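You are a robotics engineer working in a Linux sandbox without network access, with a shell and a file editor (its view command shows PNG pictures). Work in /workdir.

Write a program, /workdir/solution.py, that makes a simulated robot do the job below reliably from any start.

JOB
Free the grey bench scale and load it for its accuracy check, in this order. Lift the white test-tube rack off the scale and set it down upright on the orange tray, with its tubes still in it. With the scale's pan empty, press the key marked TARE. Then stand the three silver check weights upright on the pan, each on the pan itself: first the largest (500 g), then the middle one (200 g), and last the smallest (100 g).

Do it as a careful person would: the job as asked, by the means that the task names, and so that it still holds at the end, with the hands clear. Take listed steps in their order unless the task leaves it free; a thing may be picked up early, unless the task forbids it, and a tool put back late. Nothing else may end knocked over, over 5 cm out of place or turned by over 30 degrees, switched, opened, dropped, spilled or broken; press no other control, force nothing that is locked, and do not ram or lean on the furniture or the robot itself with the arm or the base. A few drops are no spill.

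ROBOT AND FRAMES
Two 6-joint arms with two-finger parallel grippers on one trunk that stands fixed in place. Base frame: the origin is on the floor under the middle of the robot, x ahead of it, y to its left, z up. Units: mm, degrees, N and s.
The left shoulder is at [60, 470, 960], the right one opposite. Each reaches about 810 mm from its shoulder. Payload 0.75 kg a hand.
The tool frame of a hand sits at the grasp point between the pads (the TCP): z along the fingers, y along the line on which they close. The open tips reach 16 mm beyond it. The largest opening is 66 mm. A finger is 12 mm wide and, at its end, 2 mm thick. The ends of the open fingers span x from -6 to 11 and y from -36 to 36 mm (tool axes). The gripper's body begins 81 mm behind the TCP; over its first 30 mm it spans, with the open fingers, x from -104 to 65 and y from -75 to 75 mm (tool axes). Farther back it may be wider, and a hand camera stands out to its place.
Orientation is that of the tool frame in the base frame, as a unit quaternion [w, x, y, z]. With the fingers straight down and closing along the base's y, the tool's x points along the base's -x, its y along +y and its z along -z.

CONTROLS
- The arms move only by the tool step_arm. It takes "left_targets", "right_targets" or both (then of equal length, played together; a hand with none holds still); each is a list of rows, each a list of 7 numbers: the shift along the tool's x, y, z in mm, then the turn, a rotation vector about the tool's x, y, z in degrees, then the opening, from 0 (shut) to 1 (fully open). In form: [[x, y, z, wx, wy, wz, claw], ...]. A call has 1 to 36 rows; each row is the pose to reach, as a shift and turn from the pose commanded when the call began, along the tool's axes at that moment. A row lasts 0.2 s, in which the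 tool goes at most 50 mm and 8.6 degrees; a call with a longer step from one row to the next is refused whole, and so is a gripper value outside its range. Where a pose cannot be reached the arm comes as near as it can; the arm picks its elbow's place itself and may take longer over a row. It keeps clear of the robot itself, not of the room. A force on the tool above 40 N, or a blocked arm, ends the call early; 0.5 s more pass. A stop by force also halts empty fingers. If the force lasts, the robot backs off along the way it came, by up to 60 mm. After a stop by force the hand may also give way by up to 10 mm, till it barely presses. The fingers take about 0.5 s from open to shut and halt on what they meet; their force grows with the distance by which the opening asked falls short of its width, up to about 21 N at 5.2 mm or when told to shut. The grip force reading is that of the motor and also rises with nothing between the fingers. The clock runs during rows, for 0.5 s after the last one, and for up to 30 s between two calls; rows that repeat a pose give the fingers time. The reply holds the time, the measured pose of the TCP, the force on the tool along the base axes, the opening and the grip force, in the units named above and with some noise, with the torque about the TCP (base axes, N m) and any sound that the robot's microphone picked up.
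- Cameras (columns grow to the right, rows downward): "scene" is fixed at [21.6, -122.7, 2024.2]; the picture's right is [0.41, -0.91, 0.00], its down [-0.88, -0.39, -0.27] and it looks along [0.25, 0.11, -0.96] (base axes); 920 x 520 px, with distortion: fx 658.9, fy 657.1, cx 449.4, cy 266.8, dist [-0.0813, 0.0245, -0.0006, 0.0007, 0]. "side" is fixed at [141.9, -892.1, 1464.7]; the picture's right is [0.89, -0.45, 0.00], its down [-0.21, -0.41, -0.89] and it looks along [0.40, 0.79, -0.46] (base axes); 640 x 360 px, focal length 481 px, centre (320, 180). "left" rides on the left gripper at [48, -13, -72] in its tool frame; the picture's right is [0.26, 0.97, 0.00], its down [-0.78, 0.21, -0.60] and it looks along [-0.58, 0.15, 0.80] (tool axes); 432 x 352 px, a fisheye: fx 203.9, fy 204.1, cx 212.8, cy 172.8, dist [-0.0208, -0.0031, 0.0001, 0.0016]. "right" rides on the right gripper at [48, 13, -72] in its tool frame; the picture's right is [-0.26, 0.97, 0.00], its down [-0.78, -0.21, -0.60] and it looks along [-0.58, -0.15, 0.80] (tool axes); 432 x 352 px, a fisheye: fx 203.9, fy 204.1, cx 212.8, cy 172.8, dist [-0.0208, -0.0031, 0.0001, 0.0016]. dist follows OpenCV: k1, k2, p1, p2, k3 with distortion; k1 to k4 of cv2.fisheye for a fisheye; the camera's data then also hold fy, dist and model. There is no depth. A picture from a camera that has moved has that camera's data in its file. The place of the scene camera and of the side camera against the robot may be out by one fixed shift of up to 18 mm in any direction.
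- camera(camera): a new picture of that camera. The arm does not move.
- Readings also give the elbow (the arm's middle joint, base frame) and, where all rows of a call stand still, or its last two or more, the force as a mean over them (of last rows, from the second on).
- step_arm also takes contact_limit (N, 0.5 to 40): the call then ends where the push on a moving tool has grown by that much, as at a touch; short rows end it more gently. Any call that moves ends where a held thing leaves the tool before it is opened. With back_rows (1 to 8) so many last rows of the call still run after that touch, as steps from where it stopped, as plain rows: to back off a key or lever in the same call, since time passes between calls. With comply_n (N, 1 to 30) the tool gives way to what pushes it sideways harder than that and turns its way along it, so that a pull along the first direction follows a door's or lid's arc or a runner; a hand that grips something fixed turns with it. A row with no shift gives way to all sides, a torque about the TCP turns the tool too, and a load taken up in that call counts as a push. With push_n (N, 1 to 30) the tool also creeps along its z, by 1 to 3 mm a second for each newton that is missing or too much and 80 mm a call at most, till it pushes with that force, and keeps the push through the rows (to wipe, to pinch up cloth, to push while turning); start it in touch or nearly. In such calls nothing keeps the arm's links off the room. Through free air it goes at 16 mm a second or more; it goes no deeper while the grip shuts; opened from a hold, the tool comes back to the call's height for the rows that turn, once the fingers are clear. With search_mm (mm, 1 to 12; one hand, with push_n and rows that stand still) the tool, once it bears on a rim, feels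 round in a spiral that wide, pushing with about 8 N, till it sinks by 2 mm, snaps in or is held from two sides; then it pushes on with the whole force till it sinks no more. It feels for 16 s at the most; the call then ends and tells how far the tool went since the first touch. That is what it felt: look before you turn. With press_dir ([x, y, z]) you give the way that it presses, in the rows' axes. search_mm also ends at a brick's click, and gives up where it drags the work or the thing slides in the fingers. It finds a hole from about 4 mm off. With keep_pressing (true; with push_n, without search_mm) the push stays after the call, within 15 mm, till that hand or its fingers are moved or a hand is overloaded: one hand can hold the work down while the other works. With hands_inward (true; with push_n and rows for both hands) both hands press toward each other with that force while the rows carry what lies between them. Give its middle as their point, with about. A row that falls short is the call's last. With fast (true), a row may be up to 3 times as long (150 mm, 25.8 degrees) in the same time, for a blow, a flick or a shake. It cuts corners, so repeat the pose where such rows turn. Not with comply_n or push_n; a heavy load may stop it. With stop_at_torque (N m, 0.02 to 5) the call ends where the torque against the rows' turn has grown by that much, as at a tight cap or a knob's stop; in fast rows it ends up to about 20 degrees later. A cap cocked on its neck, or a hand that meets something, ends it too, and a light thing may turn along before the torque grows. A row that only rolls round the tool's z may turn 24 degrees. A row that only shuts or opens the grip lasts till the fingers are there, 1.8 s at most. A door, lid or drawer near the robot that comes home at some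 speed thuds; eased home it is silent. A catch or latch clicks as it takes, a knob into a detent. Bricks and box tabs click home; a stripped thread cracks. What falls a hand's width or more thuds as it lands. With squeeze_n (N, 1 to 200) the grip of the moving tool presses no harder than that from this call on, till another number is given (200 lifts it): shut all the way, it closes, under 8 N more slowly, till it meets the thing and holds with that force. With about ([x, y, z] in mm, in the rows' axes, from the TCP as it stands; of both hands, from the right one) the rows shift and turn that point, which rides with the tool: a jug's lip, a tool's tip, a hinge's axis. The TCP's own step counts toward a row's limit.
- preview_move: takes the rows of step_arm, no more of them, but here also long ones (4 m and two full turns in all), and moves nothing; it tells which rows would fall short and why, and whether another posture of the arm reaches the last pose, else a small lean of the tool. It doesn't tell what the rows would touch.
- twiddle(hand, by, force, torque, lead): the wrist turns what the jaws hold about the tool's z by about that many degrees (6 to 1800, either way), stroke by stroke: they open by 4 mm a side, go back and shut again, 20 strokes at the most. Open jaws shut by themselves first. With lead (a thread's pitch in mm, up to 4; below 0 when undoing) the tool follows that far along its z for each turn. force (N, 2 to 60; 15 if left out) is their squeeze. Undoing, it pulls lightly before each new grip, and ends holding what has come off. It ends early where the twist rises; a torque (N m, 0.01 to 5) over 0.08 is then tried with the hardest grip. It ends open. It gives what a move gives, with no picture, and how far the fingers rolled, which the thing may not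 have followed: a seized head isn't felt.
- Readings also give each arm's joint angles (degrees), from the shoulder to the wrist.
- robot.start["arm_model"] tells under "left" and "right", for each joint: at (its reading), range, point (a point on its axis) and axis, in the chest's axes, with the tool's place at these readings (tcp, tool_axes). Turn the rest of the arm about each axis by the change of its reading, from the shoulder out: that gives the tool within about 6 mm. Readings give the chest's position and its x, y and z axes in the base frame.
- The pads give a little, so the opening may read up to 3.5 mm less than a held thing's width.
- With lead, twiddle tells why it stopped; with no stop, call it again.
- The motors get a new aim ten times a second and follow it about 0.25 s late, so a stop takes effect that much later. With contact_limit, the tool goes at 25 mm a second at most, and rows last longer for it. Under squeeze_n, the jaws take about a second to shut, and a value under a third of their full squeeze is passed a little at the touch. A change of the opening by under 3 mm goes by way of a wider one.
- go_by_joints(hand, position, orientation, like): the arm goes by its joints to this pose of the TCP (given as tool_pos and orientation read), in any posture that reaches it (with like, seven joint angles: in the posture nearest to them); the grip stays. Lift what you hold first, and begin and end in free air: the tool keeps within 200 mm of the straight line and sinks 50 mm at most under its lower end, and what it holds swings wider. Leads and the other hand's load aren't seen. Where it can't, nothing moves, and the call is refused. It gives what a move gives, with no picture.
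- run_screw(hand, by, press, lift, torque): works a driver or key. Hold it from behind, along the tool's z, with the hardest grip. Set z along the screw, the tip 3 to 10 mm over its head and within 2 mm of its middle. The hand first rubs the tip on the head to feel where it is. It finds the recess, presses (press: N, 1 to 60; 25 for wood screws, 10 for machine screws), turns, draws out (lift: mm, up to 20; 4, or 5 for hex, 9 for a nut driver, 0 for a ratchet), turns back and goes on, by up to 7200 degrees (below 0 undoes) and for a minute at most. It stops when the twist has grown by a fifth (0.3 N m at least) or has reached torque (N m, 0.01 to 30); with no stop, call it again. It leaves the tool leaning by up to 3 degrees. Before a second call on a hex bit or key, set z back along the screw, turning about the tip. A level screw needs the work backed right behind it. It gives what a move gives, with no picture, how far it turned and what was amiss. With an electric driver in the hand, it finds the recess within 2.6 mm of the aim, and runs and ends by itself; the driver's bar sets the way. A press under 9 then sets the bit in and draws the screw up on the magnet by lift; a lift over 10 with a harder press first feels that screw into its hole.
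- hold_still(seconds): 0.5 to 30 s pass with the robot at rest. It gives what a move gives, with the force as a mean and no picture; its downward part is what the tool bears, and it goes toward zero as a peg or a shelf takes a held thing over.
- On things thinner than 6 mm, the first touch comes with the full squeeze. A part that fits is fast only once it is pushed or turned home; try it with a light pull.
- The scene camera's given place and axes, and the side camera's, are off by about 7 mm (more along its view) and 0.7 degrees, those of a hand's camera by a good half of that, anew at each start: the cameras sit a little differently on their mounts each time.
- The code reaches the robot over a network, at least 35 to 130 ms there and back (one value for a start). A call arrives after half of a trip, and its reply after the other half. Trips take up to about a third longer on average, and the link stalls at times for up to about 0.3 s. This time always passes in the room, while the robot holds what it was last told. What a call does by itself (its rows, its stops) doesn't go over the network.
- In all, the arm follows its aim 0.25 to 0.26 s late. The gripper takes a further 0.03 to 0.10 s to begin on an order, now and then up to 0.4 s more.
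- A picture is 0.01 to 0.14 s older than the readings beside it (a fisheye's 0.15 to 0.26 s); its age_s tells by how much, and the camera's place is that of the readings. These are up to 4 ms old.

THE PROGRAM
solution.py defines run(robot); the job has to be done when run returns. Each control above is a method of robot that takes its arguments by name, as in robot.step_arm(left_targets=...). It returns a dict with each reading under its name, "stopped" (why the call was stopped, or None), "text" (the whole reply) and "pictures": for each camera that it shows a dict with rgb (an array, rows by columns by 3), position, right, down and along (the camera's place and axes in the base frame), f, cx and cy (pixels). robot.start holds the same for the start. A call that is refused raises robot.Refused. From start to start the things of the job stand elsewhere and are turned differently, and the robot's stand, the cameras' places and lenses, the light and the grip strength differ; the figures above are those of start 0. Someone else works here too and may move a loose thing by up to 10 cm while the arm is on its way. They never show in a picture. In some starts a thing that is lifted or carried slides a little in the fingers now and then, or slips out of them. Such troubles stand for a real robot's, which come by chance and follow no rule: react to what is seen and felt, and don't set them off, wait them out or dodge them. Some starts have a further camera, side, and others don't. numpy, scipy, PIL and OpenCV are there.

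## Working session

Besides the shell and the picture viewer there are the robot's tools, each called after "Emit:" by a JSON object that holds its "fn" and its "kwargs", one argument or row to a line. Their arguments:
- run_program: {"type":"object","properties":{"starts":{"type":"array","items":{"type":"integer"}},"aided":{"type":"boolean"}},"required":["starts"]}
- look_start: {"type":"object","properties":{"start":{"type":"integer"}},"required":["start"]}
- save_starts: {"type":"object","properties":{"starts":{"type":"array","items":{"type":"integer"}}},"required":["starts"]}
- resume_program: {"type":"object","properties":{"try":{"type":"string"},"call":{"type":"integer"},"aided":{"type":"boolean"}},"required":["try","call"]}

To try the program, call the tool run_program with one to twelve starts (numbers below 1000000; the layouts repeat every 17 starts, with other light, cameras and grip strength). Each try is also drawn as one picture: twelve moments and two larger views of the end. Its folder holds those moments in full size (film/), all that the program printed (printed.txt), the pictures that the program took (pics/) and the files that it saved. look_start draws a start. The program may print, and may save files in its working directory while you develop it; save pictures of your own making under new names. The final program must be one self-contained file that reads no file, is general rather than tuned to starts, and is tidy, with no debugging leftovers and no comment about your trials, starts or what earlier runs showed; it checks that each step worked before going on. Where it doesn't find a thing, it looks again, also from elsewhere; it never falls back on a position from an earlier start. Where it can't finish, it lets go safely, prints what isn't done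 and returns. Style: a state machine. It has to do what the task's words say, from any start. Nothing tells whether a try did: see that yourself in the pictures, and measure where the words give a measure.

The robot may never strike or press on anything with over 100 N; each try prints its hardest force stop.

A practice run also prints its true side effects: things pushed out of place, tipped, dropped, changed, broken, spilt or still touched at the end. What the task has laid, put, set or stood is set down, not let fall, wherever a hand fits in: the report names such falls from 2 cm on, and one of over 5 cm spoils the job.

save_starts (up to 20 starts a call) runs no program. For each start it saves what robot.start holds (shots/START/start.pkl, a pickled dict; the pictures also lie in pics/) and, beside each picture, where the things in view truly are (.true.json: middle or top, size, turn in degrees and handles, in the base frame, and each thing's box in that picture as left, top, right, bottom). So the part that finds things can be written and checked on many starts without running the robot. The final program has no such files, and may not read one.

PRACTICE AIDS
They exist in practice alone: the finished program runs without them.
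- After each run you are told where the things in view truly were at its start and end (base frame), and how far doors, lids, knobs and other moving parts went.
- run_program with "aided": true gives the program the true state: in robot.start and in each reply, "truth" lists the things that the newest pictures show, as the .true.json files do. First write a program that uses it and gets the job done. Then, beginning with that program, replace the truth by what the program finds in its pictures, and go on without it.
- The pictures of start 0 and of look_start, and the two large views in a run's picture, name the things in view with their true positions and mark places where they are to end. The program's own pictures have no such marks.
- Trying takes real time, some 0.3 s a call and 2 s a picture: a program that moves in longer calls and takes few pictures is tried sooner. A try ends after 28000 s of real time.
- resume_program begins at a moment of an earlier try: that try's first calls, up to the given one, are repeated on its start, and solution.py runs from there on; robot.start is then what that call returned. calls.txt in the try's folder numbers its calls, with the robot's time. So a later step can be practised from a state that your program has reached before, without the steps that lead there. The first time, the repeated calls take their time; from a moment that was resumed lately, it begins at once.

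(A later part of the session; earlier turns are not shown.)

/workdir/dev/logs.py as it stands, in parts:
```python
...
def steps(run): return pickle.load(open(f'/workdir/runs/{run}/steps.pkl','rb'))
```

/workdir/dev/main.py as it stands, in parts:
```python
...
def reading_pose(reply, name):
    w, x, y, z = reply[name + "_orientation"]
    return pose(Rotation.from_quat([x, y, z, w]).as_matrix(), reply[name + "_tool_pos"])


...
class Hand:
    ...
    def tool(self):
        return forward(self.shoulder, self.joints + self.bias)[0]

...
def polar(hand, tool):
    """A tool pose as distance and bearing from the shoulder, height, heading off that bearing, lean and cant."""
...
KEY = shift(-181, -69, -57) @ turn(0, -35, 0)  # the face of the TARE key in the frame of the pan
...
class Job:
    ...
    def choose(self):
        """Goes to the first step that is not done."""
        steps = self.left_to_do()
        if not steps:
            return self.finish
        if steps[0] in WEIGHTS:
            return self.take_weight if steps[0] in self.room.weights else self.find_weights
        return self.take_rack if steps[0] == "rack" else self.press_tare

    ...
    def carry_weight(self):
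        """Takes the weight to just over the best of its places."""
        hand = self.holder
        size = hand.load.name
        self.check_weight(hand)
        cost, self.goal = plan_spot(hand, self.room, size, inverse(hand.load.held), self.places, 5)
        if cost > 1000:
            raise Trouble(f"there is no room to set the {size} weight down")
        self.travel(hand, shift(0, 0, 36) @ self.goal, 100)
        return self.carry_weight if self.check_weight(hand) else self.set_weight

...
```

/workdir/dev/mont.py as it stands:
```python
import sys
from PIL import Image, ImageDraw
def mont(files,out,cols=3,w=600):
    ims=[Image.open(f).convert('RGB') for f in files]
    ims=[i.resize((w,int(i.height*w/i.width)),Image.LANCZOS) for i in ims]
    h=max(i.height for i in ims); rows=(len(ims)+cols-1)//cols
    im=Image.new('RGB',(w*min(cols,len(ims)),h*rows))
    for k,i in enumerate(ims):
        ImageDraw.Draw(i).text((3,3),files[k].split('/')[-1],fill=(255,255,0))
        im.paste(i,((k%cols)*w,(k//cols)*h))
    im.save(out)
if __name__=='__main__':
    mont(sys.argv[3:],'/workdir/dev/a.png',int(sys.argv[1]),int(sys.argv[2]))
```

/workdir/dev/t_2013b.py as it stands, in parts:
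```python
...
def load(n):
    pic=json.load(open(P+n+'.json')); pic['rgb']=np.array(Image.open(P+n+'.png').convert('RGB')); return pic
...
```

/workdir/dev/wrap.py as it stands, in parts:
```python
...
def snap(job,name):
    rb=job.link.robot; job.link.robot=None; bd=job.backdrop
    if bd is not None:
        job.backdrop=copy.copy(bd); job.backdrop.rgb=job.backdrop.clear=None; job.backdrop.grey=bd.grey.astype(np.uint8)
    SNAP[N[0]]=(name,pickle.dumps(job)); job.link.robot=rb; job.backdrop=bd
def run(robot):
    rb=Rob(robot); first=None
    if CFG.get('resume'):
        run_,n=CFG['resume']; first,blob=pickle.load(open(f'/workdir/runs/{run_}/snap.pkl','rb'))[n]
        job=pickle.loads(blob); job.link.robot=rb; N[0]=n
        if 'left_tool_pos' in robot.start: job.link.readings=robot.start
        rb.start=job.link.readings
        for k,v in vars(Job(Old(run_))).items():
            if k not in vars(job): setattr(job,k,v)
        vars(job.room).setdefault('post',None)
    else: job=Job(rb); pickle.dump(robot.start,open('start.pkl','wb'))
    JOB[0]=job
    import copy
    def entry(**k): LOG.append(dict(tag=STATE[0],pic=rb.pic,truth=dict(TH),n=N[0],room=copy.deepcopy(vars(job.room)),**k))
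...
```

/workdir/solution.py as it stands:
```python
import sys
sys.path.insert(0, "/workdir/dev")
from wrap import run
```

Emit:
{"fn": "run_program", "kwargs": {
  "starts": [133,134,135,136,137,138,139,140],
  "aided": true
}}

```text
start 133: the program ran to its end; ended at 510 s after 277 calls; force stops 0; side effects: small check weight was let fall 2 cm into its place; picture: runs/033_start133/film.png
truly, at the start (base frame, mm): test-tube rack middle [510.0, -161.0, 997.0], turned 180.0 degrees; orange tray middle [500.0, 169.0, 859.0], turned 0.0 degrees; tare key middle [300.0, -230.0, 902.0], slid to -0.0 (shut 0.0, open 2.0); large check weight middle [396.0, -475.0, 884.0], turned 120.0 degrees; scale pan top [480.0, -161.0, 961.0], turned -90.0 degrees; middle check weight middle [455.0, -473.0, 875.0], turned -161.0 degrees; small check weight middle [364.0, 202.0, 870.0], turned -35.0 degrees; tube cap middle [458.0, -191.0, 1079.0], turned -133.0 degrees; tube cap middle [500.0, -270.0, 1079.0], turned -135.0 degrees; empty tube middle [458.0, -191.0, 1024.0], turned -133.0 degrees; waste tube middle [500.0, -270.0, 1024.0], turned -135.0 degrees; tube cap middle [500.0, -151.0, 1079.0], turned 152.0 degrees; tube cap middle [541.0, -211.0, 1079.0], turned 134.0 degrees; empty tube middle [500.0, -151.0, 1024.0], turned 152.0 degrees; balance tube middle [541.0, -211.0, 1024.0], turned 134.0 degrees; tube cap middle [562.0, -151.0, 1079.0], turned 130.0 degrees
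truly, at the end (base frame, mm): test-tube rack middle [502.0, 165.0, 889.0], turned -180.0 degrees; orange tray middle [500.0, 169.0, 859.0], turned 0.0 degrees; tare key middle [300.0, -230.0, 902.0], slid to -0.0 (shut 0.0, open 2.0); large check weight middle [501.0, -205.0, 996.0], turned 149.0 degrees; scale pan top [480.0, -161.0, 961.0], turned -90.0 degrees; middle check weight middle [420.0, -161.0, 987.0], turned -135.0 degrees; small check weight middle [425.0, -77.0, 982.0], turned -103.0 degrees
truly, parts that move: tare key slides from 0 (shut) to 2 (open) mm: -0 at the start, -0 to 1.5 on the way, -0 at the end; scale power key slides from 0 (shut) to 2 (open) mm: -0 at the start, -0 to -0 on the way, -0 at the end; cell light button slides from 0 (shut) to 2 (open) mm: -0 at the start, -0 to -0 on the way, -0 at the end; top drawer slides from 0 (shut) to 475 (open) mm: 0 at the start, 0 to 0 on the way, 0 at the end; second drawer slides from 0 (shut) to 475 (open) mm: 0 at the start, 0 to 0 on the way, 0 at the end
[45] carry_rack: the load of the right hand slipped
[48] carry_rack: the fingers held only a tube
The scale is tared and loaded.
calls 277

start 134: the program ran to its end; ended at 1199 s after 393 calls; force stops 0; side effects: weight tipped; weight is still touched; weight was dropped, not set down; middle check weight was let fall 74 cm into its place; picture: runs/033_start134/film.png
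truly, at the start (base frame, mm): test-tube rack middle [510.0, 188.0, 997.0], turned -180.0 degrees; orange tray middle [528.0, 528.0, 859.0], turned -173.0 degrees; tare key middle [300.0, 119.0, 902.0], slid to -0.0 (shut 0.0, open 2.0); large check weight middle [316.0, -2.0, 884.0], turned 95.0 degrees; scale pan top [480.0, 188.0, 961.0], turned -90.0 degrees; middle check weight middle [520.0, -61.0, 875.0], turned -95.0 degrees; small check weight middle [347.0, 501.0, 870.0], turned -78.0 degrees; tube cap middle [458.0, 158.0, 1079.0], turned -133.0 degrees; tube cap middle [500.0, 198.0, 1079.0], turned 152.0 degrees; scale power key middle [300.0, 263.0, 902.0], slid to -0.0 (shut 0.0, open 2.0); empty tube middle [458.0, 158.0, 1024.0], turned -133.0 degrees; empty tube middle [500.0, 198.0, 1024.0], turned 152.0 degrees; tube cap middle [562.0, 198.0, 1079.0], turned 130.0 degrees; tube cap middle [541.0, 138.0, 1079.0], turned 134.0 degrees; tube cap middle [500.0, 79.0, 1079.0], turned -135.0 degrees; empty tube middle [562.0, 198.0, 1024.0], turned 130.0 degrees
truly, at the end (base frame, mm): test-tube rack middle [527.0, 528.0, 889.0], turned -172.0 degrees; orange tray middle [528.0, 528.0, 859.0], turned -173.0 degrees; tare key middle [300.0, 119.0, 902.0], slid to -0.0 (shut 0.0, open 2.0); large check weight middle [502.0, 96.0, 996.0], turned 65.0 degrees; scale pan top [480.0, 188.0, 961.0], turned -90.0 degrees; middle check weight middle [117.0, 44.0, 153.0], turned -108.0 degrees; small check weight middle [347.0, 501.0, 870.0], turned -78.0 degrees; stirring rod middle [355.0, -650.0, 853.0], turned -84.0 degrees
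truly, parts that move: tare key slides from 0 (shut) to 2 (open) mm: -0 at the start, -0 to 1.1 on the way, -0 at the end; scale power key slides from 0 (shut) to 2 (open) mm: -0 at the start, -0 to -0 on the way, -0 at the end; cell light button slides from 0 (shut) to 2 (open) mm: -0 at the start, -0 to -0 on the way, -0 at the end; top drawer slides from 0 (shut) to 475 (open) mm: 0 at the start, 0 to 0 on the way, 0 at the end; vortex mixer key slides from 0 (shut) to 2 (open) mm: -0 at the start, -0 to -0 on the way, -0 at the end; vortex cup slides from 0 (shut) to 3 (open) mm: -0 at the start, -0 to -0 on the way, -0 at the end; dispenser plunger slides from 0 (shut) to 28 (open) mm: -0 at the start, -0 to -0 on the way, -0 at the end; second drawer slides from 0 (shut) to 475 (open) mm: 0 at the start, 0 to 0 on the way, 0 at the end
[197] carry_weight: the right hand stopped in row 5 (right hand): the held thing left the tool; the commanded pose is now the measured one
[223] carry_weight: the load of the right hand slipped
  sabotage middle call 252 row 23 of 36
  ! 252 carry_weight thud, thud
[253] carry_weight: the load of the right hand slipped
[269] take_weight: the middle weight is not where it was seen
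[274] take_weight: the middle weight is out of reach
[280] take_weight: the middle weight is not where it was seen
[293] take_weight: the middle weight is out of reach
[327] find_weights: weights not found: middle
[335] take_weight: the middle weight is not where it was seen
[352] take_weight: the middle weight is not where it was seen
[373] take_weight: the middle weight is not where it was seen
[391] take_weight: the middle weight is out of reach
Not done: standing the middle weight on the pan, standing the small weight on the pan
calls 393

start 135: the program ran to its end; ended at 491 s after 258 calls; force stops 0; side effects: none; picture: runs/033_start135/film.png
truly, at the start (base frame, mm): test-tube rack middle [460.0, -103.0, 997.0], turned -180.0 degrees; orange tray middle [515.0, 253.0, 859.0], turned 174.0 degrees; tare key middle [250.0, -172.0, 902.0], slid to -0.0 (shut 0.0, open 2.0); large check weight middle [476.0, -369.0, 884.0], turned 69.0 degrees; scale pan top [430.0, -103.0, 961.0], turned -90.0 degrees; middle check weight middle [562.0, -425.0, 875.0], turned 101.0 degrees; small check weight middle [288.0, 140.0, 870.0], turned -34.0 degrees; tube cap middle [408.0, -133.0, 1079.0], turned -133.0 degrees; tube cap middle [450.0, -212.0, 1079.0], turned -135.0 degrees; empty tube middle [408.0, -133.0, 1024.0], turned -133.0 degrees; waste tube middle [450.0, -212.0, 1024.0], turned -135.0 degrees; tube cap middle [450.0, -93.0, 1079.0], turned 152.0 degrees; tube cap middle [491.0, -153.0, 1079.0], turned 134.0 degrees; empty tube middle [450.0, -93.0, 1024.0], turned 152.0 degrees; balance tube middle [491.0, -153.0, 1024.0], turned 134.0 degrees; tube cap middle [512.0, -93.0, 1079.0], turned 130.0 degrees
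truly, at the end (base frame, mm): test-tube rack middle [514.0, 254.0, 889.0], turned 175.0 degrees; orange tray middle [515.0, 253.0, 859.0], turned 174.0 degrees; tare key middle [250.0, -172.0, 902.0], slid to -0.0 (shut 0.0, open 2.0); large check weight middle [451.0, -56.0, 996.0], turned 135.0 degrees; scale pan top [430.0, -103.0, 961.0], turned -90.0 degrees; middle check weight middle [411.0, -145.0, 987.0], turned 146.0 degrees; small check weight middle [370.0, -15.0, 982.0], turned -34.0 degrees; stirring rod middle [305.0, -900.0, 853.0], turned -84.0 degrees
truly, parts that move: tare key slides from 0 (shut) to 2 (open) mm: -0 at the start, -0 to 1.5 on the way, -0 at the end; scale power key slides from 0 (shut) to 2 (open) mm: -0 at the start, -0 to -0 on the way, -0 at the end; cell light button slides from 0 (shut) to 2 (open) mm: -0 at the start, -0 to -0 on the way, -0 at the end; top drawer slides from 0 (shut) to 475 (open) mm: 0 at the start, 0 to 0 on the way, 0 at the end; vortex cup slides from 0 (shut) to 3 (open) mm: -0 at the start, -0 to -0 on the way, -0 at the end; vortex mixer key slides from 0 (shut) to 2 (open) mm: -0 at the start, -0 to -0 on the way, -0 at the end
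[126] take_weight: the large weight is not where it was seen
The scale is tared and loaded.
calls 258

start 136: the program ran to its end; ended at 469 s after 242 calls; force stops 0; side effects: none; picture: runs/033_start136/film.png
truly, at the start (base frame, mm): test-tube rack middle [510.0, -158.0, 997.0], turned 180.0 degrees; orange tray middle [508.0, 254.0, 859.0], turned -99.0 degrees; tare key middle [300.0, -227.0, 902.0], slid to -0.0 (shut 0.0, open 2.0); large check weight middle [531.0, -424.0, 884.0], turned -43.0 degrees; middle check weight middle [611.0, -437.0, 875.0], turned -29.0 degrees; small check weight middle [329.0, 75.0, 870.0], turned -156.0 degrees; tube cap middle [458.0, -188.0, 1079.0], turned -133.0 degrees; tube cap middle [500.0, -267.0, 1079.0], turned -135.0 degrees; empty tube middle [458.0, -188.0, 1024.0], turned -133.0 degrees; waste tube middle [500.0, -267.0, 1024.0], turned -135.0 degrees; tube cap middle [500.0, -148.0, 1079.0], turned 152.0 degrees; tube cap middle [541.0, -208.0, 1079.0], turned 134.0 degrees; empty tube middle [500.0, -148.0, 1024.0], turned 152.0 degrees; balance tube middle [541.0, -208.0, 1024.0], turned 134.0 degrees; tube cap middle [562.0, -148.0, 1079.0], turned 130.0 degrees; empty tube middle [562.0, -148.0, 1024.0], turned 130.0 degrees
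truly, at the end (base frame, mm): test-tube rack middle [507.0, 246.0, 889.0], turned -100.0 degrees; orange tray middle [508.0, 254.0, 859.0], turned -99.0 degrees; tare key middle [300.0, -227.0, 902.0], slid to -0.0 (shut 0.0, open 2.0); large check weight middle [418.0, -247.0, 996.0], turned -21.0 degrees; scale pan top [480.0, -158.0, 961.0], turned -90.0 degrees; middle check weight middle [500.0, -66.0, 987.0], turned 23.0 degrees; small check weight middle [421.0, -111.0, 982.0], turned -156.0 degrees
truly, parts that move: tare key slides from 0 (shut) to 2 (open) mm: -0 at the start, -0 to 1.5 on the way, -0 at the end; scale power key slides from 0 (shut) to 2 (open) mm: -0 at the start, -0 to -0 on the way, -0 at the end; monitor power button slides from 0 (shut) to 2 (open) mm: -0 at the start, -0 to -0 on the way, -0 at the end; cell light button slides from 0 (shut) to 2 (open) mm: -0 at the start, -0 to -0 on the way, -0 at the end; top drawer slides from 0 (shut) to 475 (open) mm: 0 at the start, 0 to 0 on the way, 0 at the end; vortex mixer key slides from 0 (shut) to 2 (open) mm: -0 at the start, -0 to -0 on the way, -0 at the end
The scale is tared and loaded.
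calls 242

start 137: the program ran to its end; ended at 753 s after 352 calls; force stops 0; side effects: none; picture: runs/033_start137/film.png
truly, at the start (base frame, mm): test-tube rack middle [460.0, -165.0, 997.0], turned 180.0 degrees; orange tray middle [458.0, 274.0, 859.0], turned -172.0 degrees; tare key middle [250.0, -234.0, 902.0], slid to -0.0 (shut 0.0, open 2.0); large check weight middle [361.0, -480.0, 884.0], turned 101.0 degrees; scale pan top [430.0, -165.0, 961.0], turned -90.0 degrees; middle check weight middle [622.0, -425.0, 875.0], turned 16.0 degrees; small check weight middle [316.0, 68.0, 870.0], turned 95.0 degrees; tube cap middle [408.0, -195.0, 1079.0], turned -133.0 degrees; tube cap middle [450.0, -274.0, 1079.0], turned -135.0 degrees; empty tube middle [408.0, -195.0, 1024.0], turned -133.0 degrees; waste tube middle [450.0, -274.0, 1024.0], turned -135.0 degrees; tube cap middle [450.0, -155.0, 1079.0], turned 152.0 degrees; tube cap middle [491.0, -215.0, 1079.0], turned 134.0 degrees; balance tube middle [491.0, -215.0, 1024.0], turned 134.0 degrees; tube cap middle [512.0, -155.0, 1079.0], turned 130.0 degrees; empty tube middle [512.0, -155.0, 1024.0], turned 130.0 degrees
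truly, at the end (base frame, mm): test-tube rack middle [451.0, 268.0, 889.0], turned -173.0 degrees; orange tray middle [458.0, 274.0, 859.0], turned -172.0 degrees; tare key middle [250.0, -234.0, 902.0], slid to -0.0 (shut 0.0, open 2.0); large check weight middle [450.0, -74.0, 996.0], turned 76.0 degrees; scale pan top [430.0, -165.0, 961.0], turned -90.0 degrees; middle check weight middle [451.0, -208.0, 987.0], turned 68.0 degrees; small check weight middle [372.0, -163.0, 982.0], turned 140.0 degrees; stirring rod middle [305.0, -800.0, 853.0], turned -84.0 degrees
truly, parts that move: tare key slides from 0 (shut) to 2 (open) mm: -0 at the start, -0 to 1.5 on the way, -0 at the end; scale power key slides from 0 (shut) to 2 (open) mm: -0 at the start, -0 to -0 on the way, -0 at the end; cell light button slides from 0 (shut) to 2 (open) mm: -0 at the start, -0 to -0 on the way, -0 at the end; top drawer slides from 0 (shut) to 475 (open) mm: 0 at the start, 0 to 0 on the way, 0 at the end; second drawer slides from 0 (shut) to 475 (open) mm: 0 at the start, 0 to 0 on the way, 0 at the end; vortex mixer key slides from 0 (shut) to 2 (open) mm: -0 at the start, -0 to -0 on the way, -0 at the end; vortex cup slides from 0 (shut) to 3 (open) mm: -0 at the start, -0 to -0 on the way, -0 at the end; dispenser plunger slides from 0 (shut) to 28 (open) mm: -0 at the start, -0 to -0 on the way, -0 at the end
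[125] take_weight: the large weight is not where it was seen
[188] carry_weight: the right hand stopped in row 4 (right hand): the held thing left the tool; the commanded pose is now the measured one
  sabotage middle call 223 row 7 of 14
  ! 223 carry_weight thud
[223] carry_weight: the load of the right hand slipped
The scale is tared and loaded.
calls 352

start 138: the program ran to its end; ended at 692 s after 307 calls; force stops 0; side effects: none; picture: runs/033_start138/film.png
truly, at the start (base frame, mm): test-tube rack middle [460.0, -214.0, 997.0], turned 180.0 degrees; orange tray middle [484.0, 168.0, 859.0], turned 94.0 degrees; tare key middle [250.0, -283.0, 902.0], slid to -0.0 (shut 0.0, open 2.0); large check weight middle [398.0, -549.0, 884.0], turned -111.0 degrees; scale pan top [430.0, -214.0, 961.0], turned -90.0 degrees; middle check weight middle [455.0, -481.0, 875.0], turned 35.0 degrees; small check weight middle [294.0, 75.0, 870.0], turned 45.0 degrees; tube cap middle [408.0, -244.0, 1079.0], turned -133.0 degrees; tube cap middle [450.0, -323.0, 1079.0], turned -135.0 degrees; empty tube middle [408.0, -244.0, 1024.0], turned -133.0 degrees; tube cap middle [450.0, -204.0, 1079.0], turned 152.0 degrees; waste tube middle [450.0, -323.0, 1024.0], turned -135.0 degrees; tube cap middle [491.0, -264.0, 1079.0], turned 134.0 degrees; empty tube middle [450.0, -204.0, 1024.0], turned 152.0 degrees; balance tube middle [491.0, -264.0, 1024.0], turned 134.0 degrees; tube cap middle [512.0, -204.0, 1079.0], turned 130.0 degrees
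truly, at the end (base frame, mm): test-tube rack middle [490.0, 169.0, 889.0], turned -86.0 degrees; orange tray middle [484.0, 168.0, 859.0], turned 94.0 degrees; tare key middle [250.0, -283.0, 902.0], slid to -0.0 (shut 0.0, open 2.0); large check weight middle [371.0, -303.0, 996.0], turned -65.0 degrees; scale pan top [430.0, -214.0, 961.0], turned -90.0 degrees; middle check weight middle [451.0, -304.0, 987.0], turned 36.0 degrees; small check weight middle [451.0, -167.0, 982.0], turned 22.0 degrees
truly, parts that move: tare key slides from 0 (shut) to 2 (open) mm: -0 at the start, -0 to 1.5 on the way, -0 at the end; scale power key slides from 0 (shut) to 2 (open) mm: -0 at the start, -0 to -0 on the way, -0 at the end; cell light button slides from 0 (shut) to 2 (open) mm: -0 at the start, -0 to -0 on the way, -0 at the end; monitor power button slides from 0 (shut) to 2 (open) mm: -0 at the start, -0 to -0 on the way, -0 at the end; top drawer slides from 0 (shut) to 475 (open) mm: 0 at the start, 0 to 0 on the way, 0 at the end; second drawer slides from 0 (shut) to 475 (open) mm: 0 at the start, 0 to 0 on the way, 0 at the end
[21] take_rack: the tray is not where it seemed
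The scale is tared and loaded.
calls 307

start 139: the program ran to its end; ended at 477 s after 242 calls; force stops 0; side effects: none; picture: runs/033_start139/film.png
truly, at the start (base frame, mm): test-tube rack middle [460.0, -317.0, 997.0], turned 180.0 degrees; orange tray middle [411.0, 121.0, 859.0], turned 133.0 degrees; tare key middle [250.0, -386.0, 902.0], slid to -0.0 (shut 0.0, open 2.0); large check weight middle [473.0, -532.0, 884.0], turned -73.0 degrees; scale pan top [430.0, -317.0, 961.0], turned -90.0 degrees; middle check weight middle [472.0, -665.0, 875.0], turned 125.0 degrees; small check weight middle [323.0, -133.0, 870.0], turned -1.0 degrees; tube cap middle [408.0, -347.0, 1079.0], turned -133.0 degrees; tube cap middle [450.0, -426.0, 1079.0], turned -135.0 degrees; empty tube middle [408.0, -347.0, 1024.0], turned -133.0 degrees; tube cap middle [450.0, -307.0, 1079.0], turned 152.0 degrees; waste tube middle [450.0, -426.0, 1024.0], turned -135.0 degrees; tube cap middle [491.0, -367.0, 1079.0], turned 134.0 degrees; empty tube middle [450.0, -307.0, 1024.0], turned 152.0 degrees; balance tube middle [491.0, -367.0, 1024.0], turned 134.0 degrees; tube cap middle [512.0, -307.0, 1079.0], turned 130.0 degrees
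truly, at the end (base frame, mm): test-tube rack middle [413.0, 120.0, 889.0], turned 134.0 degrees; orange tray middle [411.0, 121.0, 859.0], turned 133.0 degrees; tare key middle [250.0, -386.0, 902.0], slid to -0.0 (shut 0.0, open 2.0); large check weight middle [452.0, -408.0, 996.0], turned -117.0 degrees; scale pan top [430.0, -317.0, 961.0], turned -90.0 degrees; middle check weight middle [451.0, -272.0, 987.0], turned 172.0 degrees; small check weight middle [374.0, -316.0, 982.0], turned 91.0 degrees; stirring rod middle [305.0, -900.0, 853.0], turned -84.0 degrees
truly, parts that move: tare key slides from 0 (shut) to 2 (open) mm: -0 at the start, -0 to 1.5 on the way, -0 at the end; scale power key slides from 0 (shut) to 2 (open) mm: -0 at the start, -0 to -0 on the way, -0 at the end; cell light button slides from 0 (shut) to 2 (open) mm: -0 at the start, -0 to -0 on the way, -0 at the end; top drawer slides from 0 (shut) to 475 (open) mm: 0 at the start, 0 to 0 on the way, 0 at the end; vortex mixer key slides from 0 (shut) to 2 (open) mm: -0 at the start, -0 to -0 on the way, -0 at the end; second drawer slides from 0 (shut) to 475 (open) mm: 0 at the start, 0 to 0 on the way, 0 at the end; vortex cup slides from 0 (shut) to 3 (open) mm: -0 at the start, -0 to -0 on the way, -0 at the end
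The scale is tared and loaded.
calls 242

start 140: the program ran to its end; ended at 507 s after 263 calls; force stops 0; side effects: none; picture: runs/033_start140/film.png
truly, at the start (base frame, mm): test-tube rack middle [510.0, -320.0, 997.0], turned 180.0 degrees; orange tray middle [514.0, 121.0, 859.0], turned -80.0 degrees; tare key middle [300.0, -389.0, 902.0], slid to -0.0 (shut 0.0, open 2.0); large check weight middle [545.0, -528.0, 884.0], turned -107.0 degrees; scale pan top [480.0, -320.0, 961.0], turned -90.0 degrees; middle check weight middle [644.0, -579.0, 875.0], turned -78.0 degrees; small check weight middle [426.0, -143.0, 870.0], turned 26.0 degrees; tube cap middle [458.0, -350.0, 1079.0], turned -133.0 degrees; tube cap middle [500.0, -310.0, 1079.0], turned 152.0 degrees; empty tube middle [458.0, -350.0, 1024.0], turned -133.0 degrees; tube cap middle [500.0, -429.0, 1079.0], turned -135.0 degrees; empty tube middle [500.0, -310.0, 1024.0], turned 152.0 degrees; tube cap middle [541.0, -370.0, 1079.0], turned 134.0 degrees; scale power key middle [300.0, -245.0, 902.0], slid to -0.0 (shut 0.0, open 2.0); waste tube middle [500.0, -429.0, 1024.0], turned -135.0 degrees; tube cap middle [562.0, -310.0, 1079.0], turned 130.0 degrees
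truly, at the end (base frame, mm): test-tube rack middle [514.0, 122.0, 889.0], turned -80.0 degrees; orange tray middle [514.0, 121.0, 859.0], turned -80.0 degrees; tare key middle [300.0, -389.0, 902.0], slid to -0.0 (shut 0.0, open 2.0); large check weight middle [499.0, -408.0, 996.0], turned -152.0 degrees; scale pan top [480.0, -320.0, 961.0], turned -90.0 degrees; middle check weight middle [421.0, -410.0, 987.0], turned -78.0 degrees; small check weight middle [504.0, -273.0, 982.0], turned 116.0 degrees
truly, parts that move: tare key slides from 0 (shut) to 2 (open) mm: -0 at the start, -0 to 1.5 on the way, -0 at the end; scale power key slides from 0 (shut) to 2 (open) mm: -0 at the start, -0 to -0 on the way, -0 at the end; monitor power button slides from 0 (shut) to 2 (open) mm: -0 at the start, -0 to -0 on the way, -0 at the end; cell light button slides from 0 (shut) to 2 (open) mm: -0 at the start, -0 to -0 on the way, -0 at the end; top drawer slides from 0 (shut) to 475 (open) mm: 0 at the start, 0 to 0 on the way, 0 at the end; second drawer slides from 0 (shut) to 475 (open) mm: 0 at the start, 0 to 0 on the way, 0 at the end; vortex mixer key slides from 0 (shut) to 2 (open) mm: -0 at the start, -0 to -0 on the way, -0 at the end; vortex cup slides from 0 (shut) to 3 (open) mm: -0 at the start, -0 to -0 on the way, -0 at the end
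The scale is tared and loaded.
calls 263
```

```bash
cd /workdir; echo '{}' > dev/cfg.json; cp dev/main_033.py solution.py
```

```text
(no output)
```

```bash
cd /workdir/dev; python - <<'EOF'
from logs import *
print(open('/workdir/runs/033_start133/trace.txt').read()[-420:-200])
S=steps('033_start133'); last=[s for s in S if s['state'] in('set_weight',)][-16:]
for s in last: print(s['n'],s['state'],s['left_tool_pos'],s['left_force'],s['left_grip_width'],s['stopped'],s.get('heard'))
print()
for run in('033_start134','033_start135'):
    S=steps(run); P=[s for s in S if s['state']=='press_tare']
    h='left' if np.linalg.norm(np.subtract(P[-1]['left_tool_pos'],P[-3]['left_tool_pos']))>5 else 'right'
    for s in P[-7:]: print(run,s['n'],h,s[h+'_tool_pos'],s[h+'_force'],s.get('heard'))
print(open('/workdir/runs/033_start138/trace.txt').read()[:700])
EOF
```

```text
t@163 carry_weight@175 set_weight@183 survey@196 find_weights@199 take_weight@200 carry_weight@212 set_weight@220 survey@234 find_weights@237 take_weight@238 carry_weight@252 set_weight@259 survey@272 find_weights@276
[(
232 set_weight [75.5, 734.2, 1172.9] [0.0, 0.2, 0.1] 65.7 None None
233 set_weight [75.5, 734.2, 1172.9] [0.3, 0.4, 0.4] 65.7 None None
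234 set_weight [75.5, 734.2, 1172.9] [-0.6, 0.1, -0.1] 65.7 None None
260 set_weight [423.1, -67.2, 1015.0] [9.4, -13.6, 4.0] 19.9 None None
261 set_weight [422.1, -67.4, 1012.4] [13.3, -19.9, 3.2] 19.9 None None
262 set_weight [421.0, -67.3, 1014.2] [1.0, 0.7, -8.7] 19.9 None None
263 set_weight [420.7, -68.0, 1022.3] [8.7, -16.5, -1.0] 19.9 None None
264 set_weight [422.2, -67.5, 1024.7] [6.5, -11.5, -1.2] 19.9 None None
265 set_weight [422.6, -64.8, 1023.7] [-4.7, 9.3, -7.0] 19.9 None None
266 set_weight [421.9, -67.1, 1027.1] [-4.3, 7.4, -1.7] 19.9 None None
267 set_weight [421.7, -66.2, 1026.5] [-12.3, 19.9, -7.8] 19.9 None None
268 set_weight [421.6, -66.8, 1025.4] [-7.7, 13.0, -2.1] 19.9 None None
269 set_weight [420.8, -69.2, 1025.2] [1.4, -2.5, 5.1] 19.9 None None
270 set_weight [421.0, -69.1, 1024.7] [-3.1, 4.8, 2.0] 41.0 None None
271 set_weight [407.6, -49.7, 1049.7] [13.5, -19.4, 2.8] 41.0 None None
272 set_weight [390.7, -25.1, 1043.4] [8.8, -11.6, -0.4] 41.0 None None

033_start134 84 left [298.1, 128.8, 924.7] [1.3, -0.9, -9.5] None
033_start134 85 left [299.1, 127.7, 925.3] [0.5, -2.5, -2.6] None
033_start134 86 left [302.1, 127.9, 925.9] [-2.8, 3.0, 0.7] None
033_start134 87 left [305.0, 126.7, 926.0] [-2.0, -0.7, 6.7] None
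033_start134 88 left [306.9, 127.1, 923.3] [-4.1, 2.8, 4.7] click
033_start134 89 left [307.5, 127.1, 923.2] [-2.3, 1.1, 5.2] None
033_start134 90 left [271.4, 133.2, 991.0] [0.2, -0.8, -9.2] None
033_start135 113 right [226.0, -171.5, 939.2] [1.0, 3.0, 7.0] None
033_start135 114 right [235.8, -172.1, 923.8] [-0.2, 2.9, 7.3] None
033_start135 115 right [237.7, -171.8, 921.5] [-0.6, 1.4, 6.8] None
033_start135 116 right [240.1, -172.0, 919.9] [-0.4, 2.8, 7.1] None
033_start135 117 right [241.5, -171.8, 918.1] [-4.3, 1.2, 12.5] click
033_start135 118 right [241.7, -171.8, 918.0] [-5.3, 0.5, 13.2] None
033_start135 119 right [210.3, -178.7, 988.7] [1.5, -1.5, -9.9] None
survey@0 find_weights@14 take_rack@17 recover@21 survey@21 find_weights@22 take_rack@23 take_rack@29 take_rack@32 carry_rack@62 carry_rack@68 pass_rack@69 carry_rack@106 set_rack@111 survey@133 find_weights@140 press_tare@143 survey@155 find_weights@162 take_weight@165 carry_weight@181 set_weight@188 survey@200 find_weights@208 find_post@211 find_weights@213 take_weight@218 carry_weight@229 set_weight@235 survey@249 find_weights@256 take_weight@259 carry_weight@274 set_weight@281 survey@296 find_weights@304
[('tray', 1.2), ('scale', 1.3), ('rack 62', 1.5), ('rack 25', 1.5), ('rack 62', 1.4), ('rack 25', 1.4), ('key', 1.5), ('large', 1.5), ('middle', 1.5), ('small', 1.6)]
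```

```bash
cd /workdir/dev; cat parts/d_arm.py | grep -n "JOINT_" ; python - <<'EOF'
from logs import *
S=steps('033_start133')
for s in S:
    if 256<=s['n']<=269: print(s['n'],s['state'][:5],s['left_tool_pos'],np.delete(s['left_joint angles'],2),s['left_force'])
name,blob=pickle.load(open('/workdir/runs/033_start133/snap.pkl','rb'))[259]; job=pickle.loads(blob); h=job.hands[0]
print('goal',job.goal[:3,3],'tool',h.tool[:3,3],'sag',h.sag,'aim',h.aim,'joints',h.joints,'polar',polar(h,job.goal))
EOF
cat > t_low.py <<'EOF'
from logs import *
rows=[]
for f in sorted(glob.glob('/workdir/runs/0[23][0-9]_*/steps.pkl')):
    run=f.split('/')[-2]
    if int(run[:3])<24: continue
    S=pickle.load(open(f,'rb')); snap=pickle.load(open(f[:-9]+'snap.pkl','rb'))
    for n,(name,blob) in snap.items():
        if name!='set_weight': continue
        job=pickle.loads(blob); h=job.holder; k=h.name
        seq=list(itertools.takewhile(lambda s:s['state']=='set_weight' and abs(s[k+'_grip_width']-h.width)<4,[s for s in S if s['n']>n]))
        H=[]
        for s in seq: job.link.readings=s; H.append(((h.tool-job.goal)[2,3],s[k+'_force'][2]))
        H=np.array(H)
        if len(H)<3: continue
        d=np.diff(H[:,0]); st=len(list(itertools.takewhile(lambda x:x>-1.2,d[::-1])))
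        rows.append((run,n,h.load.name,k,polar(h,job.goal)[0],H,st,d.max()))
pickle.dump(rows,open('low.pkl','wb'))
E=np.array([(r[5][-1,0],r[5][-1,1],r[6],r[7],r[4]) for r in rows])
print(len(rows),'end height pct',np.percentile(E[:,0],[0,5,50,95,100]),'Fz',np.percentile(E[:,1],[0,5,50,95,100]),'stalls',np.bincount(E[:,2].astype(int)))
for r in rows:
    if r[5][-1,0]>6 or r[7]>2.5 or r[6]>3: print(*r[:4],round(r[4]),' '.join(f'{a:.0f}/{b:.0f}' for a,b in r[5][-14:]))
EOF
python t_low.py
```

```text
9:JOINT_RANGE = np.array([[-175, 175], [-104, 70], [2, 178], [-175, 175], [-105, 126], [-175, 175]])
10:JOINT_FRICTION = np.array([0.2, 0.9, 0.55, 0.15, 0.25, 0.2])  # how far a moving joint trails its command
11:JOINT_SAG = np.array([0.0, 1.0, 0.3, 0.0, 0.0, 0.0])
256 carry [362.3, 86.4, 1031.5] [ 60.2   2.8 103.2 -34.6  39.1  50.5] [-7.6, 10.8, -5.4]
257 carry [349.0, 39.5, 1025.8] [ 58.2   6.6  98.7 -10.   32.3  13.9] [-7.2, 10.2, -2.2]
258 carry [377.3, -2.9, 1024.0] [57.9 16.2 85.5 -8.4 36.1 12. ] [-10.9, 14.9, -5.7]
259 carry [423.2, -68.4, 1020.9] [57.5 33.7 57.8 -6.6 46.6 10. ] [-13.8, 20.1, -8.2]
260 set_w [423.1, -67.2, 1015.0] [57.5 33.6 59.  -7.  45.8 10.3] [9.4, -13.6, 4.0]
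261 set_w [422.1, -67.4, 1012.4] [57.6 33.6 59.6 -7.2 45.3 10.7] [13.3, -19.9, 3.2]
262 set_w [421.0, -67.3, 1014.2] [57.8 33.6 59.1 -7.7 46.1 11. ] [1.0, 0.7, -8.7]
263 set_w [420.7, -68.0, 1022.3] [57.6 32.9 59.1 -6.7 45.6 10. ] [8.7, -16.5, -1.0]
264 set_w [422.2, -67.5, 1024.7] [57.5 32.8 59.1 -6.9 45.4 10.4] [6.5, -11.5, -1.2]
265 set_w [422.6, -64.8, 1023.7] [57.5 32.8 59.  -7.5 46.3 11. ] [-4.7, 9.3, -7.0]
266 set_w [421.9, -67.1, 1027.1] [57.7 32.8 58.6 -7.6 46.1 10.9] [-4.3, 7.4, -1.7]
267 set_w [421.7, -66.2, 1026.5] [57.7 32.8 58.4 -7.6 46.7 10.9] [-12.3, 19.9, -7.8]
268 set_w [421.6, -66.8, 1025.4] [57.7 33.  58.3 -7.5 46.7 10.9] [-7.7, 13.0, -2.1]
269 set_w [420.8, -69.2, 1025.2] [57.7 33.  58.5 -6.9 45.8 10.3] [1.4, -2.5, 5.1]
goal [411.7 -94.3 991.4] tool [ 413.1  -95.6 1024. ] sag [-0.1  1.1  0.3  1.3  0.2 -0.9] aim [-57.2  32.9  57.6   5.8  46.5  -9.6] joints [-57.5  33.5  58.    6.8  46.6 -10.2] polar [652.3 -56.4 991.4   4.   44.2  -0.4]
142 end height pct [-7.8 -2.4  1.4  6.5 36.9] Fz [ 0.3  4.1 11.9 15.9 17.4] stalls [ 0 61 49 21  8  1  1  0  1]
026_start103 152 large right 553 30/-4 28/-5 26/2 22/3 19/2 14/3 12/1 8/-2 6/2 3/2 2/3 2/2 1/0 1/1
026_start105 189 middle right 442 33/4 30/4 26/4 25/5 20/0 14/4 12/5 9/11 9/13 9/14
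026_start106 263 small right 395 38/6 31/5 27/5 23/5 19/5 17/6 13/6 10/5 6/6 6/10 6/13
026_start108 152 large right 603 32/-10 27/2 27/3 23/2 19/2 15/2 11/2 10/1 9/6 9/6 9/-2 9/4
026_start66 220 large left 575 33/2 30/2 23/1 21/2 18/-0 16/3 13/3 11/2 9/9 9/8 9/5 9/10
026_start66 303 small left 495 29/5 21/5 12/4 9/4 3/2 3/4 3/2 3/-5 3/1
028_start111 160 large right 568 32/1 30/2 27/2 24/1 20/2 16/2 11/2 7/2 7/8 7/2 6/2 7/2
028_start116 149 large right 520 32/-14 26/-0 24/1 17/-0 16/-0 11/0 11/-6 11/-0 10/-4 7/-8 4/2 1/2 -2/2 -2/11
028_start118 143 large right 594 28/-5 28/-2 27/-5 26/0 22/4 20/1 17/3 14/1 11/3 9/4 4/2 1/3 1/9 1/11
028_start118 229 small left 575 28/5 19/5 12/4 9/3 4/5 4/8 5/4 4/-5 5/-2 5/0
028_start120 138 large right 553 28/0 25/-1 25/-5 25/-0 22/-5 20/2 16/2 13/2 11/3 8/0 3/2 2/3 2/2 2/4
030_start121 145 large right 357 34/2 29/1 27/1 23/6 23/10 23/14
030_start125 148 large right 577 29/-5 28/0 27/-1 24/1 20/2 18/3 14/3 10/2 7/2 2/3 2/5 2/0 2/-2 2/10
030_start125 228 small left 628 29/6 26/6 23/6 15/5 12/5 8/4 2/3 0/9 0/1 0/-2 0/-3 0/5
030_start126 187 large right 540 32/2 28/5 28/4 28/-8 28/-5 28/-3 28/-1 28/17
030_start128 252 small right 541 31/1 27/6 23/5 16/3 10/-2 5/6 3/7 3/3 3/4 3/3 3/13
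030_start130 145 large right 581 24/-8 25/1 23/2 23/1 21/2 18/-2 15/3 11/4 7/3 4/3 2/2 2/6 1/6 1/4
030_start132 127 large right 490 30/-9 30/-5 30/-7 28/-5 28/3 23/-1 20/1 18/3 15/3 11/2 8/3 7/9 7/6 7/10
030_start132 174 large left 572 32/2 28/4 25/2 21/3 17/3 15/3 12/3 7/2 3/-2 0/3 -1/4 -1/4 -1/0 -1/3
033_start133 259 small left 652 27/4 24/3 26/-9 34/-1 36/-1 35/-7 39/-2 38/-8 37/-2 37/5
033_start135 234 small left 578 31/-2 31/3 27/3 26/3 25/3 22/4 18/5 18/3 16/5 14/4 13/1 10/5 3/6 3/12
```

```bash
cd /workdir/dev; python - <<'EOF'
from logs import *
rows=pickle.load(open('low.pkl','rb'))
free=[]; 
for r in rows:
    H=r[5]; end=H[-1,0]
    free+= [f for z,f in H if z>end+6]
print('free-air Fz pct 50,95,99,max',np.percentile(free,[50,95,99,100]))
more=[(r[0],r[1],round(r[5][-1,0]),r[5][-1,1],r[6]) for r in rows if r[5][-1,1]<=max(15-4*r[6],0)+np.clip(r[5][:,0].min(),0,20)/2]
print(len(more),'of',len(rows),'would go on for a step or more'); print([m[2:] for m in more])
n=KEY[:3,2]; F=[]
for f in sorted(glob.glob('/workdir/runs/0[23][0-9]_*/steps.pkl')):
    if int(f.split('/')[-2][:3])<24: continue
    P=[s for s in pickle.load(open(f,'rb')) if s['state']=='press_tare']
    k=[i for i,s in enumerate(P) if s.get('heard') and 'click' in s['heard']]
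    if not k or len(P)<k[0]+3: continue
    i=k[0]; h=max(('left','right'),key=lambda h:np.linalg.norm(np.subtract(P[-1][h+'_tool_pos'],P[i][h+'_tool_pos'])))
    F.append([n@P[i][h+'_force'],n@P[i+1][h+'_force'],n@np.subtract(P[i][h+'_tool_pos'],P[i+1][h+'_tool_pos'])])
F=np.array(F); print(len(F),'at click / after / advance'); print(np.percentile(F,[0,10,50,90,100],axis=0))
EOF
python mont.py 1 920 ../runs/033_start138/pics/000_scene.png
```

```text
free-air Fz pct 50,95,99,max [2.8 6.1 6.6 7.4]
13 of 142 would go on for a step or more
[(1, np.float64(9.2), 1), (3, np.float64(11.0), 1), (9, np.float64(3.7), 4), (6, np.float64(5.7), 3), (3, np.float64(0.8), 4), (7, np.float64(1.9), 4), (5, np.float64(4.6), 3), (5, np.float64(0.3), 5), (23, np.float64(14.0), 2), (2, np.float64(11.8), 1), (4, np.float64(12.1), 1), (37, np.float64(5.1), 8), (3, np.float64(11.9), 1)]
44 at click / after / advance
[[ 4.1  5.6  0.1]
 [ 6.5  9.7  0.2]
 [ 8.5 14.4  0.3]
 [14.1 22.4  0.8]
 [17.3 28.6  1.1]]
```

```bash
cd /workdir/dev; ls parts; grep -n "def lower" -A32 parts/e_hand.py; grep -n "def press_tare" -A75 parts/r_job.py
```

```text
a_base.py
b_fingers.py
c_rack.py
d_arm.py
e_hand.py
m_plan.py
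n_room.py
o_find.py
p_moves.py
r_job.py
148:    def lower(self, goal, beyond):
149-        """Creeps down to a pose, or so far beyond it, till the load is borne; tells whether it is.
150-
151-        The hand then stays behind and its force rises. A sticking joint does only the first."""
152-        stalls = 0
153-        for _ in range(120):
154-            height = (self.tool - goal)[2, 3]
155-            if height < -beyond:
156-                break
157-            self.move(shift(0, 0, height - 3) @ goal, 20)
158-            stalls = stalls + 1 if (self.tool - goal)[2, 3] > height - 1.2 else 0
159-            if stalls and self.link.readings[self.name + "_force"][2] > 15 - 4 * stalls + max(height, 0) / 4:
160-                return True
161-        return False
162-
163-    def look(self, zoom=1):
164-        """A new view from the hand's camera, less what its fingers hide."""
165-        picture = self.link.picture(self.name)
166-        if self.mount_quality < 0.95 and self.claw > 0.5:
167-            mount, quality = calibrate_mount(picture, self.stated_mount, self.width)
168-            if quality > self.mount_quality:
169-                self.mount, self.mount_quality = mount, quality
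170-        self.glance = self.joints
171-        view = View(picture, self.tool @ self.mount, zoom)
172-        mask_fingers(view, self.tool, self.width)
173-        return view
174-
175-    def hide_in(self, view):
176-        """Marks what lies behind this hand as out of another camera's view."""
177-        for block in (*HAND_BLOCKS, FINGER_BLOCK):
178-            view.hide(block_points(*block), self.tool, 5 if view.fisheye else 8)
179-
180-    def learn(self, name, seen, known, spread):
447:    def press_tare(self):
448-        """Presses the key with shut fingers, till it clicks and a little farther."""
449-        if any(place[2, 3] > PAN_TOP - 20 for place in self.room.weights.values()):
450-            raise Trouble("the pan is not empty")
451-        hand, touch = plan_key(self.hands, self.room)
452-        if not hand.sightings:
453-            self.calibrate(hand)
454-        self.travel(hand, standing_off(self.room.pan @ KEY @ touch))
455-        key = self.sight_scale(hand, hand.look())
456-        hand.grip(0)
457-        hand.settle(key @ shift(0, 0, 25) @ touch, 2)
458-        self.link.sounds = ""
459-        hand.settle(key @ shift(0, 0, 7) @ touch)
460-        for _ in range(8):
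461-            self.tared = "click" in self.link.sounds
462-            hand.move(shift(*(-1.5 if self.tared else -3) * key[:3, 2]) @ hand.tool, 20)
463-            if self.tared:
464-                break
465-        hand.move(standing_off(key @ touch))
466-        if not self.tared:
467-            raise Trouble("the TARE key did not click")
468-        return self.survey
469-
470-    def reserved(self, size):
471-        sizes = list(WEIGHTS)
472-        return reserve(self.hands, self.room, sizes[sizes.index(size) + 1:])
473-
474-    def take_weight(self):
475-        """Guides a hand by its pictures round the body of the next weight, and lifts it a little."""
476-        room, size = self.room, self.left_to_do()[0]
477-        diameter, known = WEIGHTS[size][0], room.weights[size]
478-        plan = plan_weight(self.hands, room, size, self.reserved(size))
479-        if plan is None and not self.post_sought:
480-            return self.find_post
481-        if plan is None:
482-            self.misses.append((size, known))
483-            raise Trouble(f"the {size} weight is out of reach")
484-        hand, tool, _, self.places = plan
485-        if not hand.sightings:
486-            self.calibrate(hand)
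487-            return self.take_weight
488-        grip = inverse(known) @ tool
489-        hand.grip(girth(size, grip) + PLAY)
490-        self.travel(hand, standing_off(tool))
491-        for reach, back in ((27, 35), (9, 0)):
492-            weight = locate_weight(hand.look(), size, room.weights[size], reach, 0.27)
493-            if weight is None:
494-                self.misses.append((size, known))
495-                raise Trouble(f"the {size} weight is not where it was seen")
496-            if np.linalg.norm((weight - room.weights[size])[:2, 3]) > 14:
497-                room.weights[size] = at_rest(moved(weight, [0, 0, known[2, 3] - weight[2, 3]]))
498-                hand.move(standing_off(tool))
499-                self.troubles += 1
500-                return self.take_weight
501-            room.weights[size] = at_rest(hand.learn(size, weight, known, [3, 3, 2.5, 3, 3, 500]) if back else weight)
502-            hand.settle(room.weights[size] @ grip @ shift(0, 0, -back), 1 + back / 35)
503-        hand.grip(0, 4)
504-        if not girth(size, grip) - 4 < hand.width < diameter + 2:
505-            self.misses.append((size, known))
506-            raise Trouble(f"the fingers shut to {hand.width:.0f} mm, which is not the {size} weight")
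507-        held = inverse(hand.tool) @ room.weights[size]
508-        held[1, 3] = 0
509-        self.placed.discard(size)
510-        hand.load = Load(size, weight_block(size), held, room.weights[size])
511-        hand.settle(shift(0, 0, 18) @ hand.tool, 5, 40)
512-        return self.carry_weight
513-
514-    def check_weight(self, hand):
515-        """Tells by the fingers' width whether the weight has newly slid down to its knob, and notes it."""
516-        load = hand.load
517-        diameter, height = WEIGHTS[load.name]
518-        if hand.width < EMPTY_WIDTH:
519-            raise Trouble(f"the {load.name} weight is no longer in the hand")
520-        slid = hand.width < diameter - 4.5 and girth(load.name, inverse(load.held)) == diameter
521-        if slid:
522-            load.held = inverse(hand.tool) @ shift(*apply(hand.tool, PADS) - [0, 0, 0.9 * height + 2])
```

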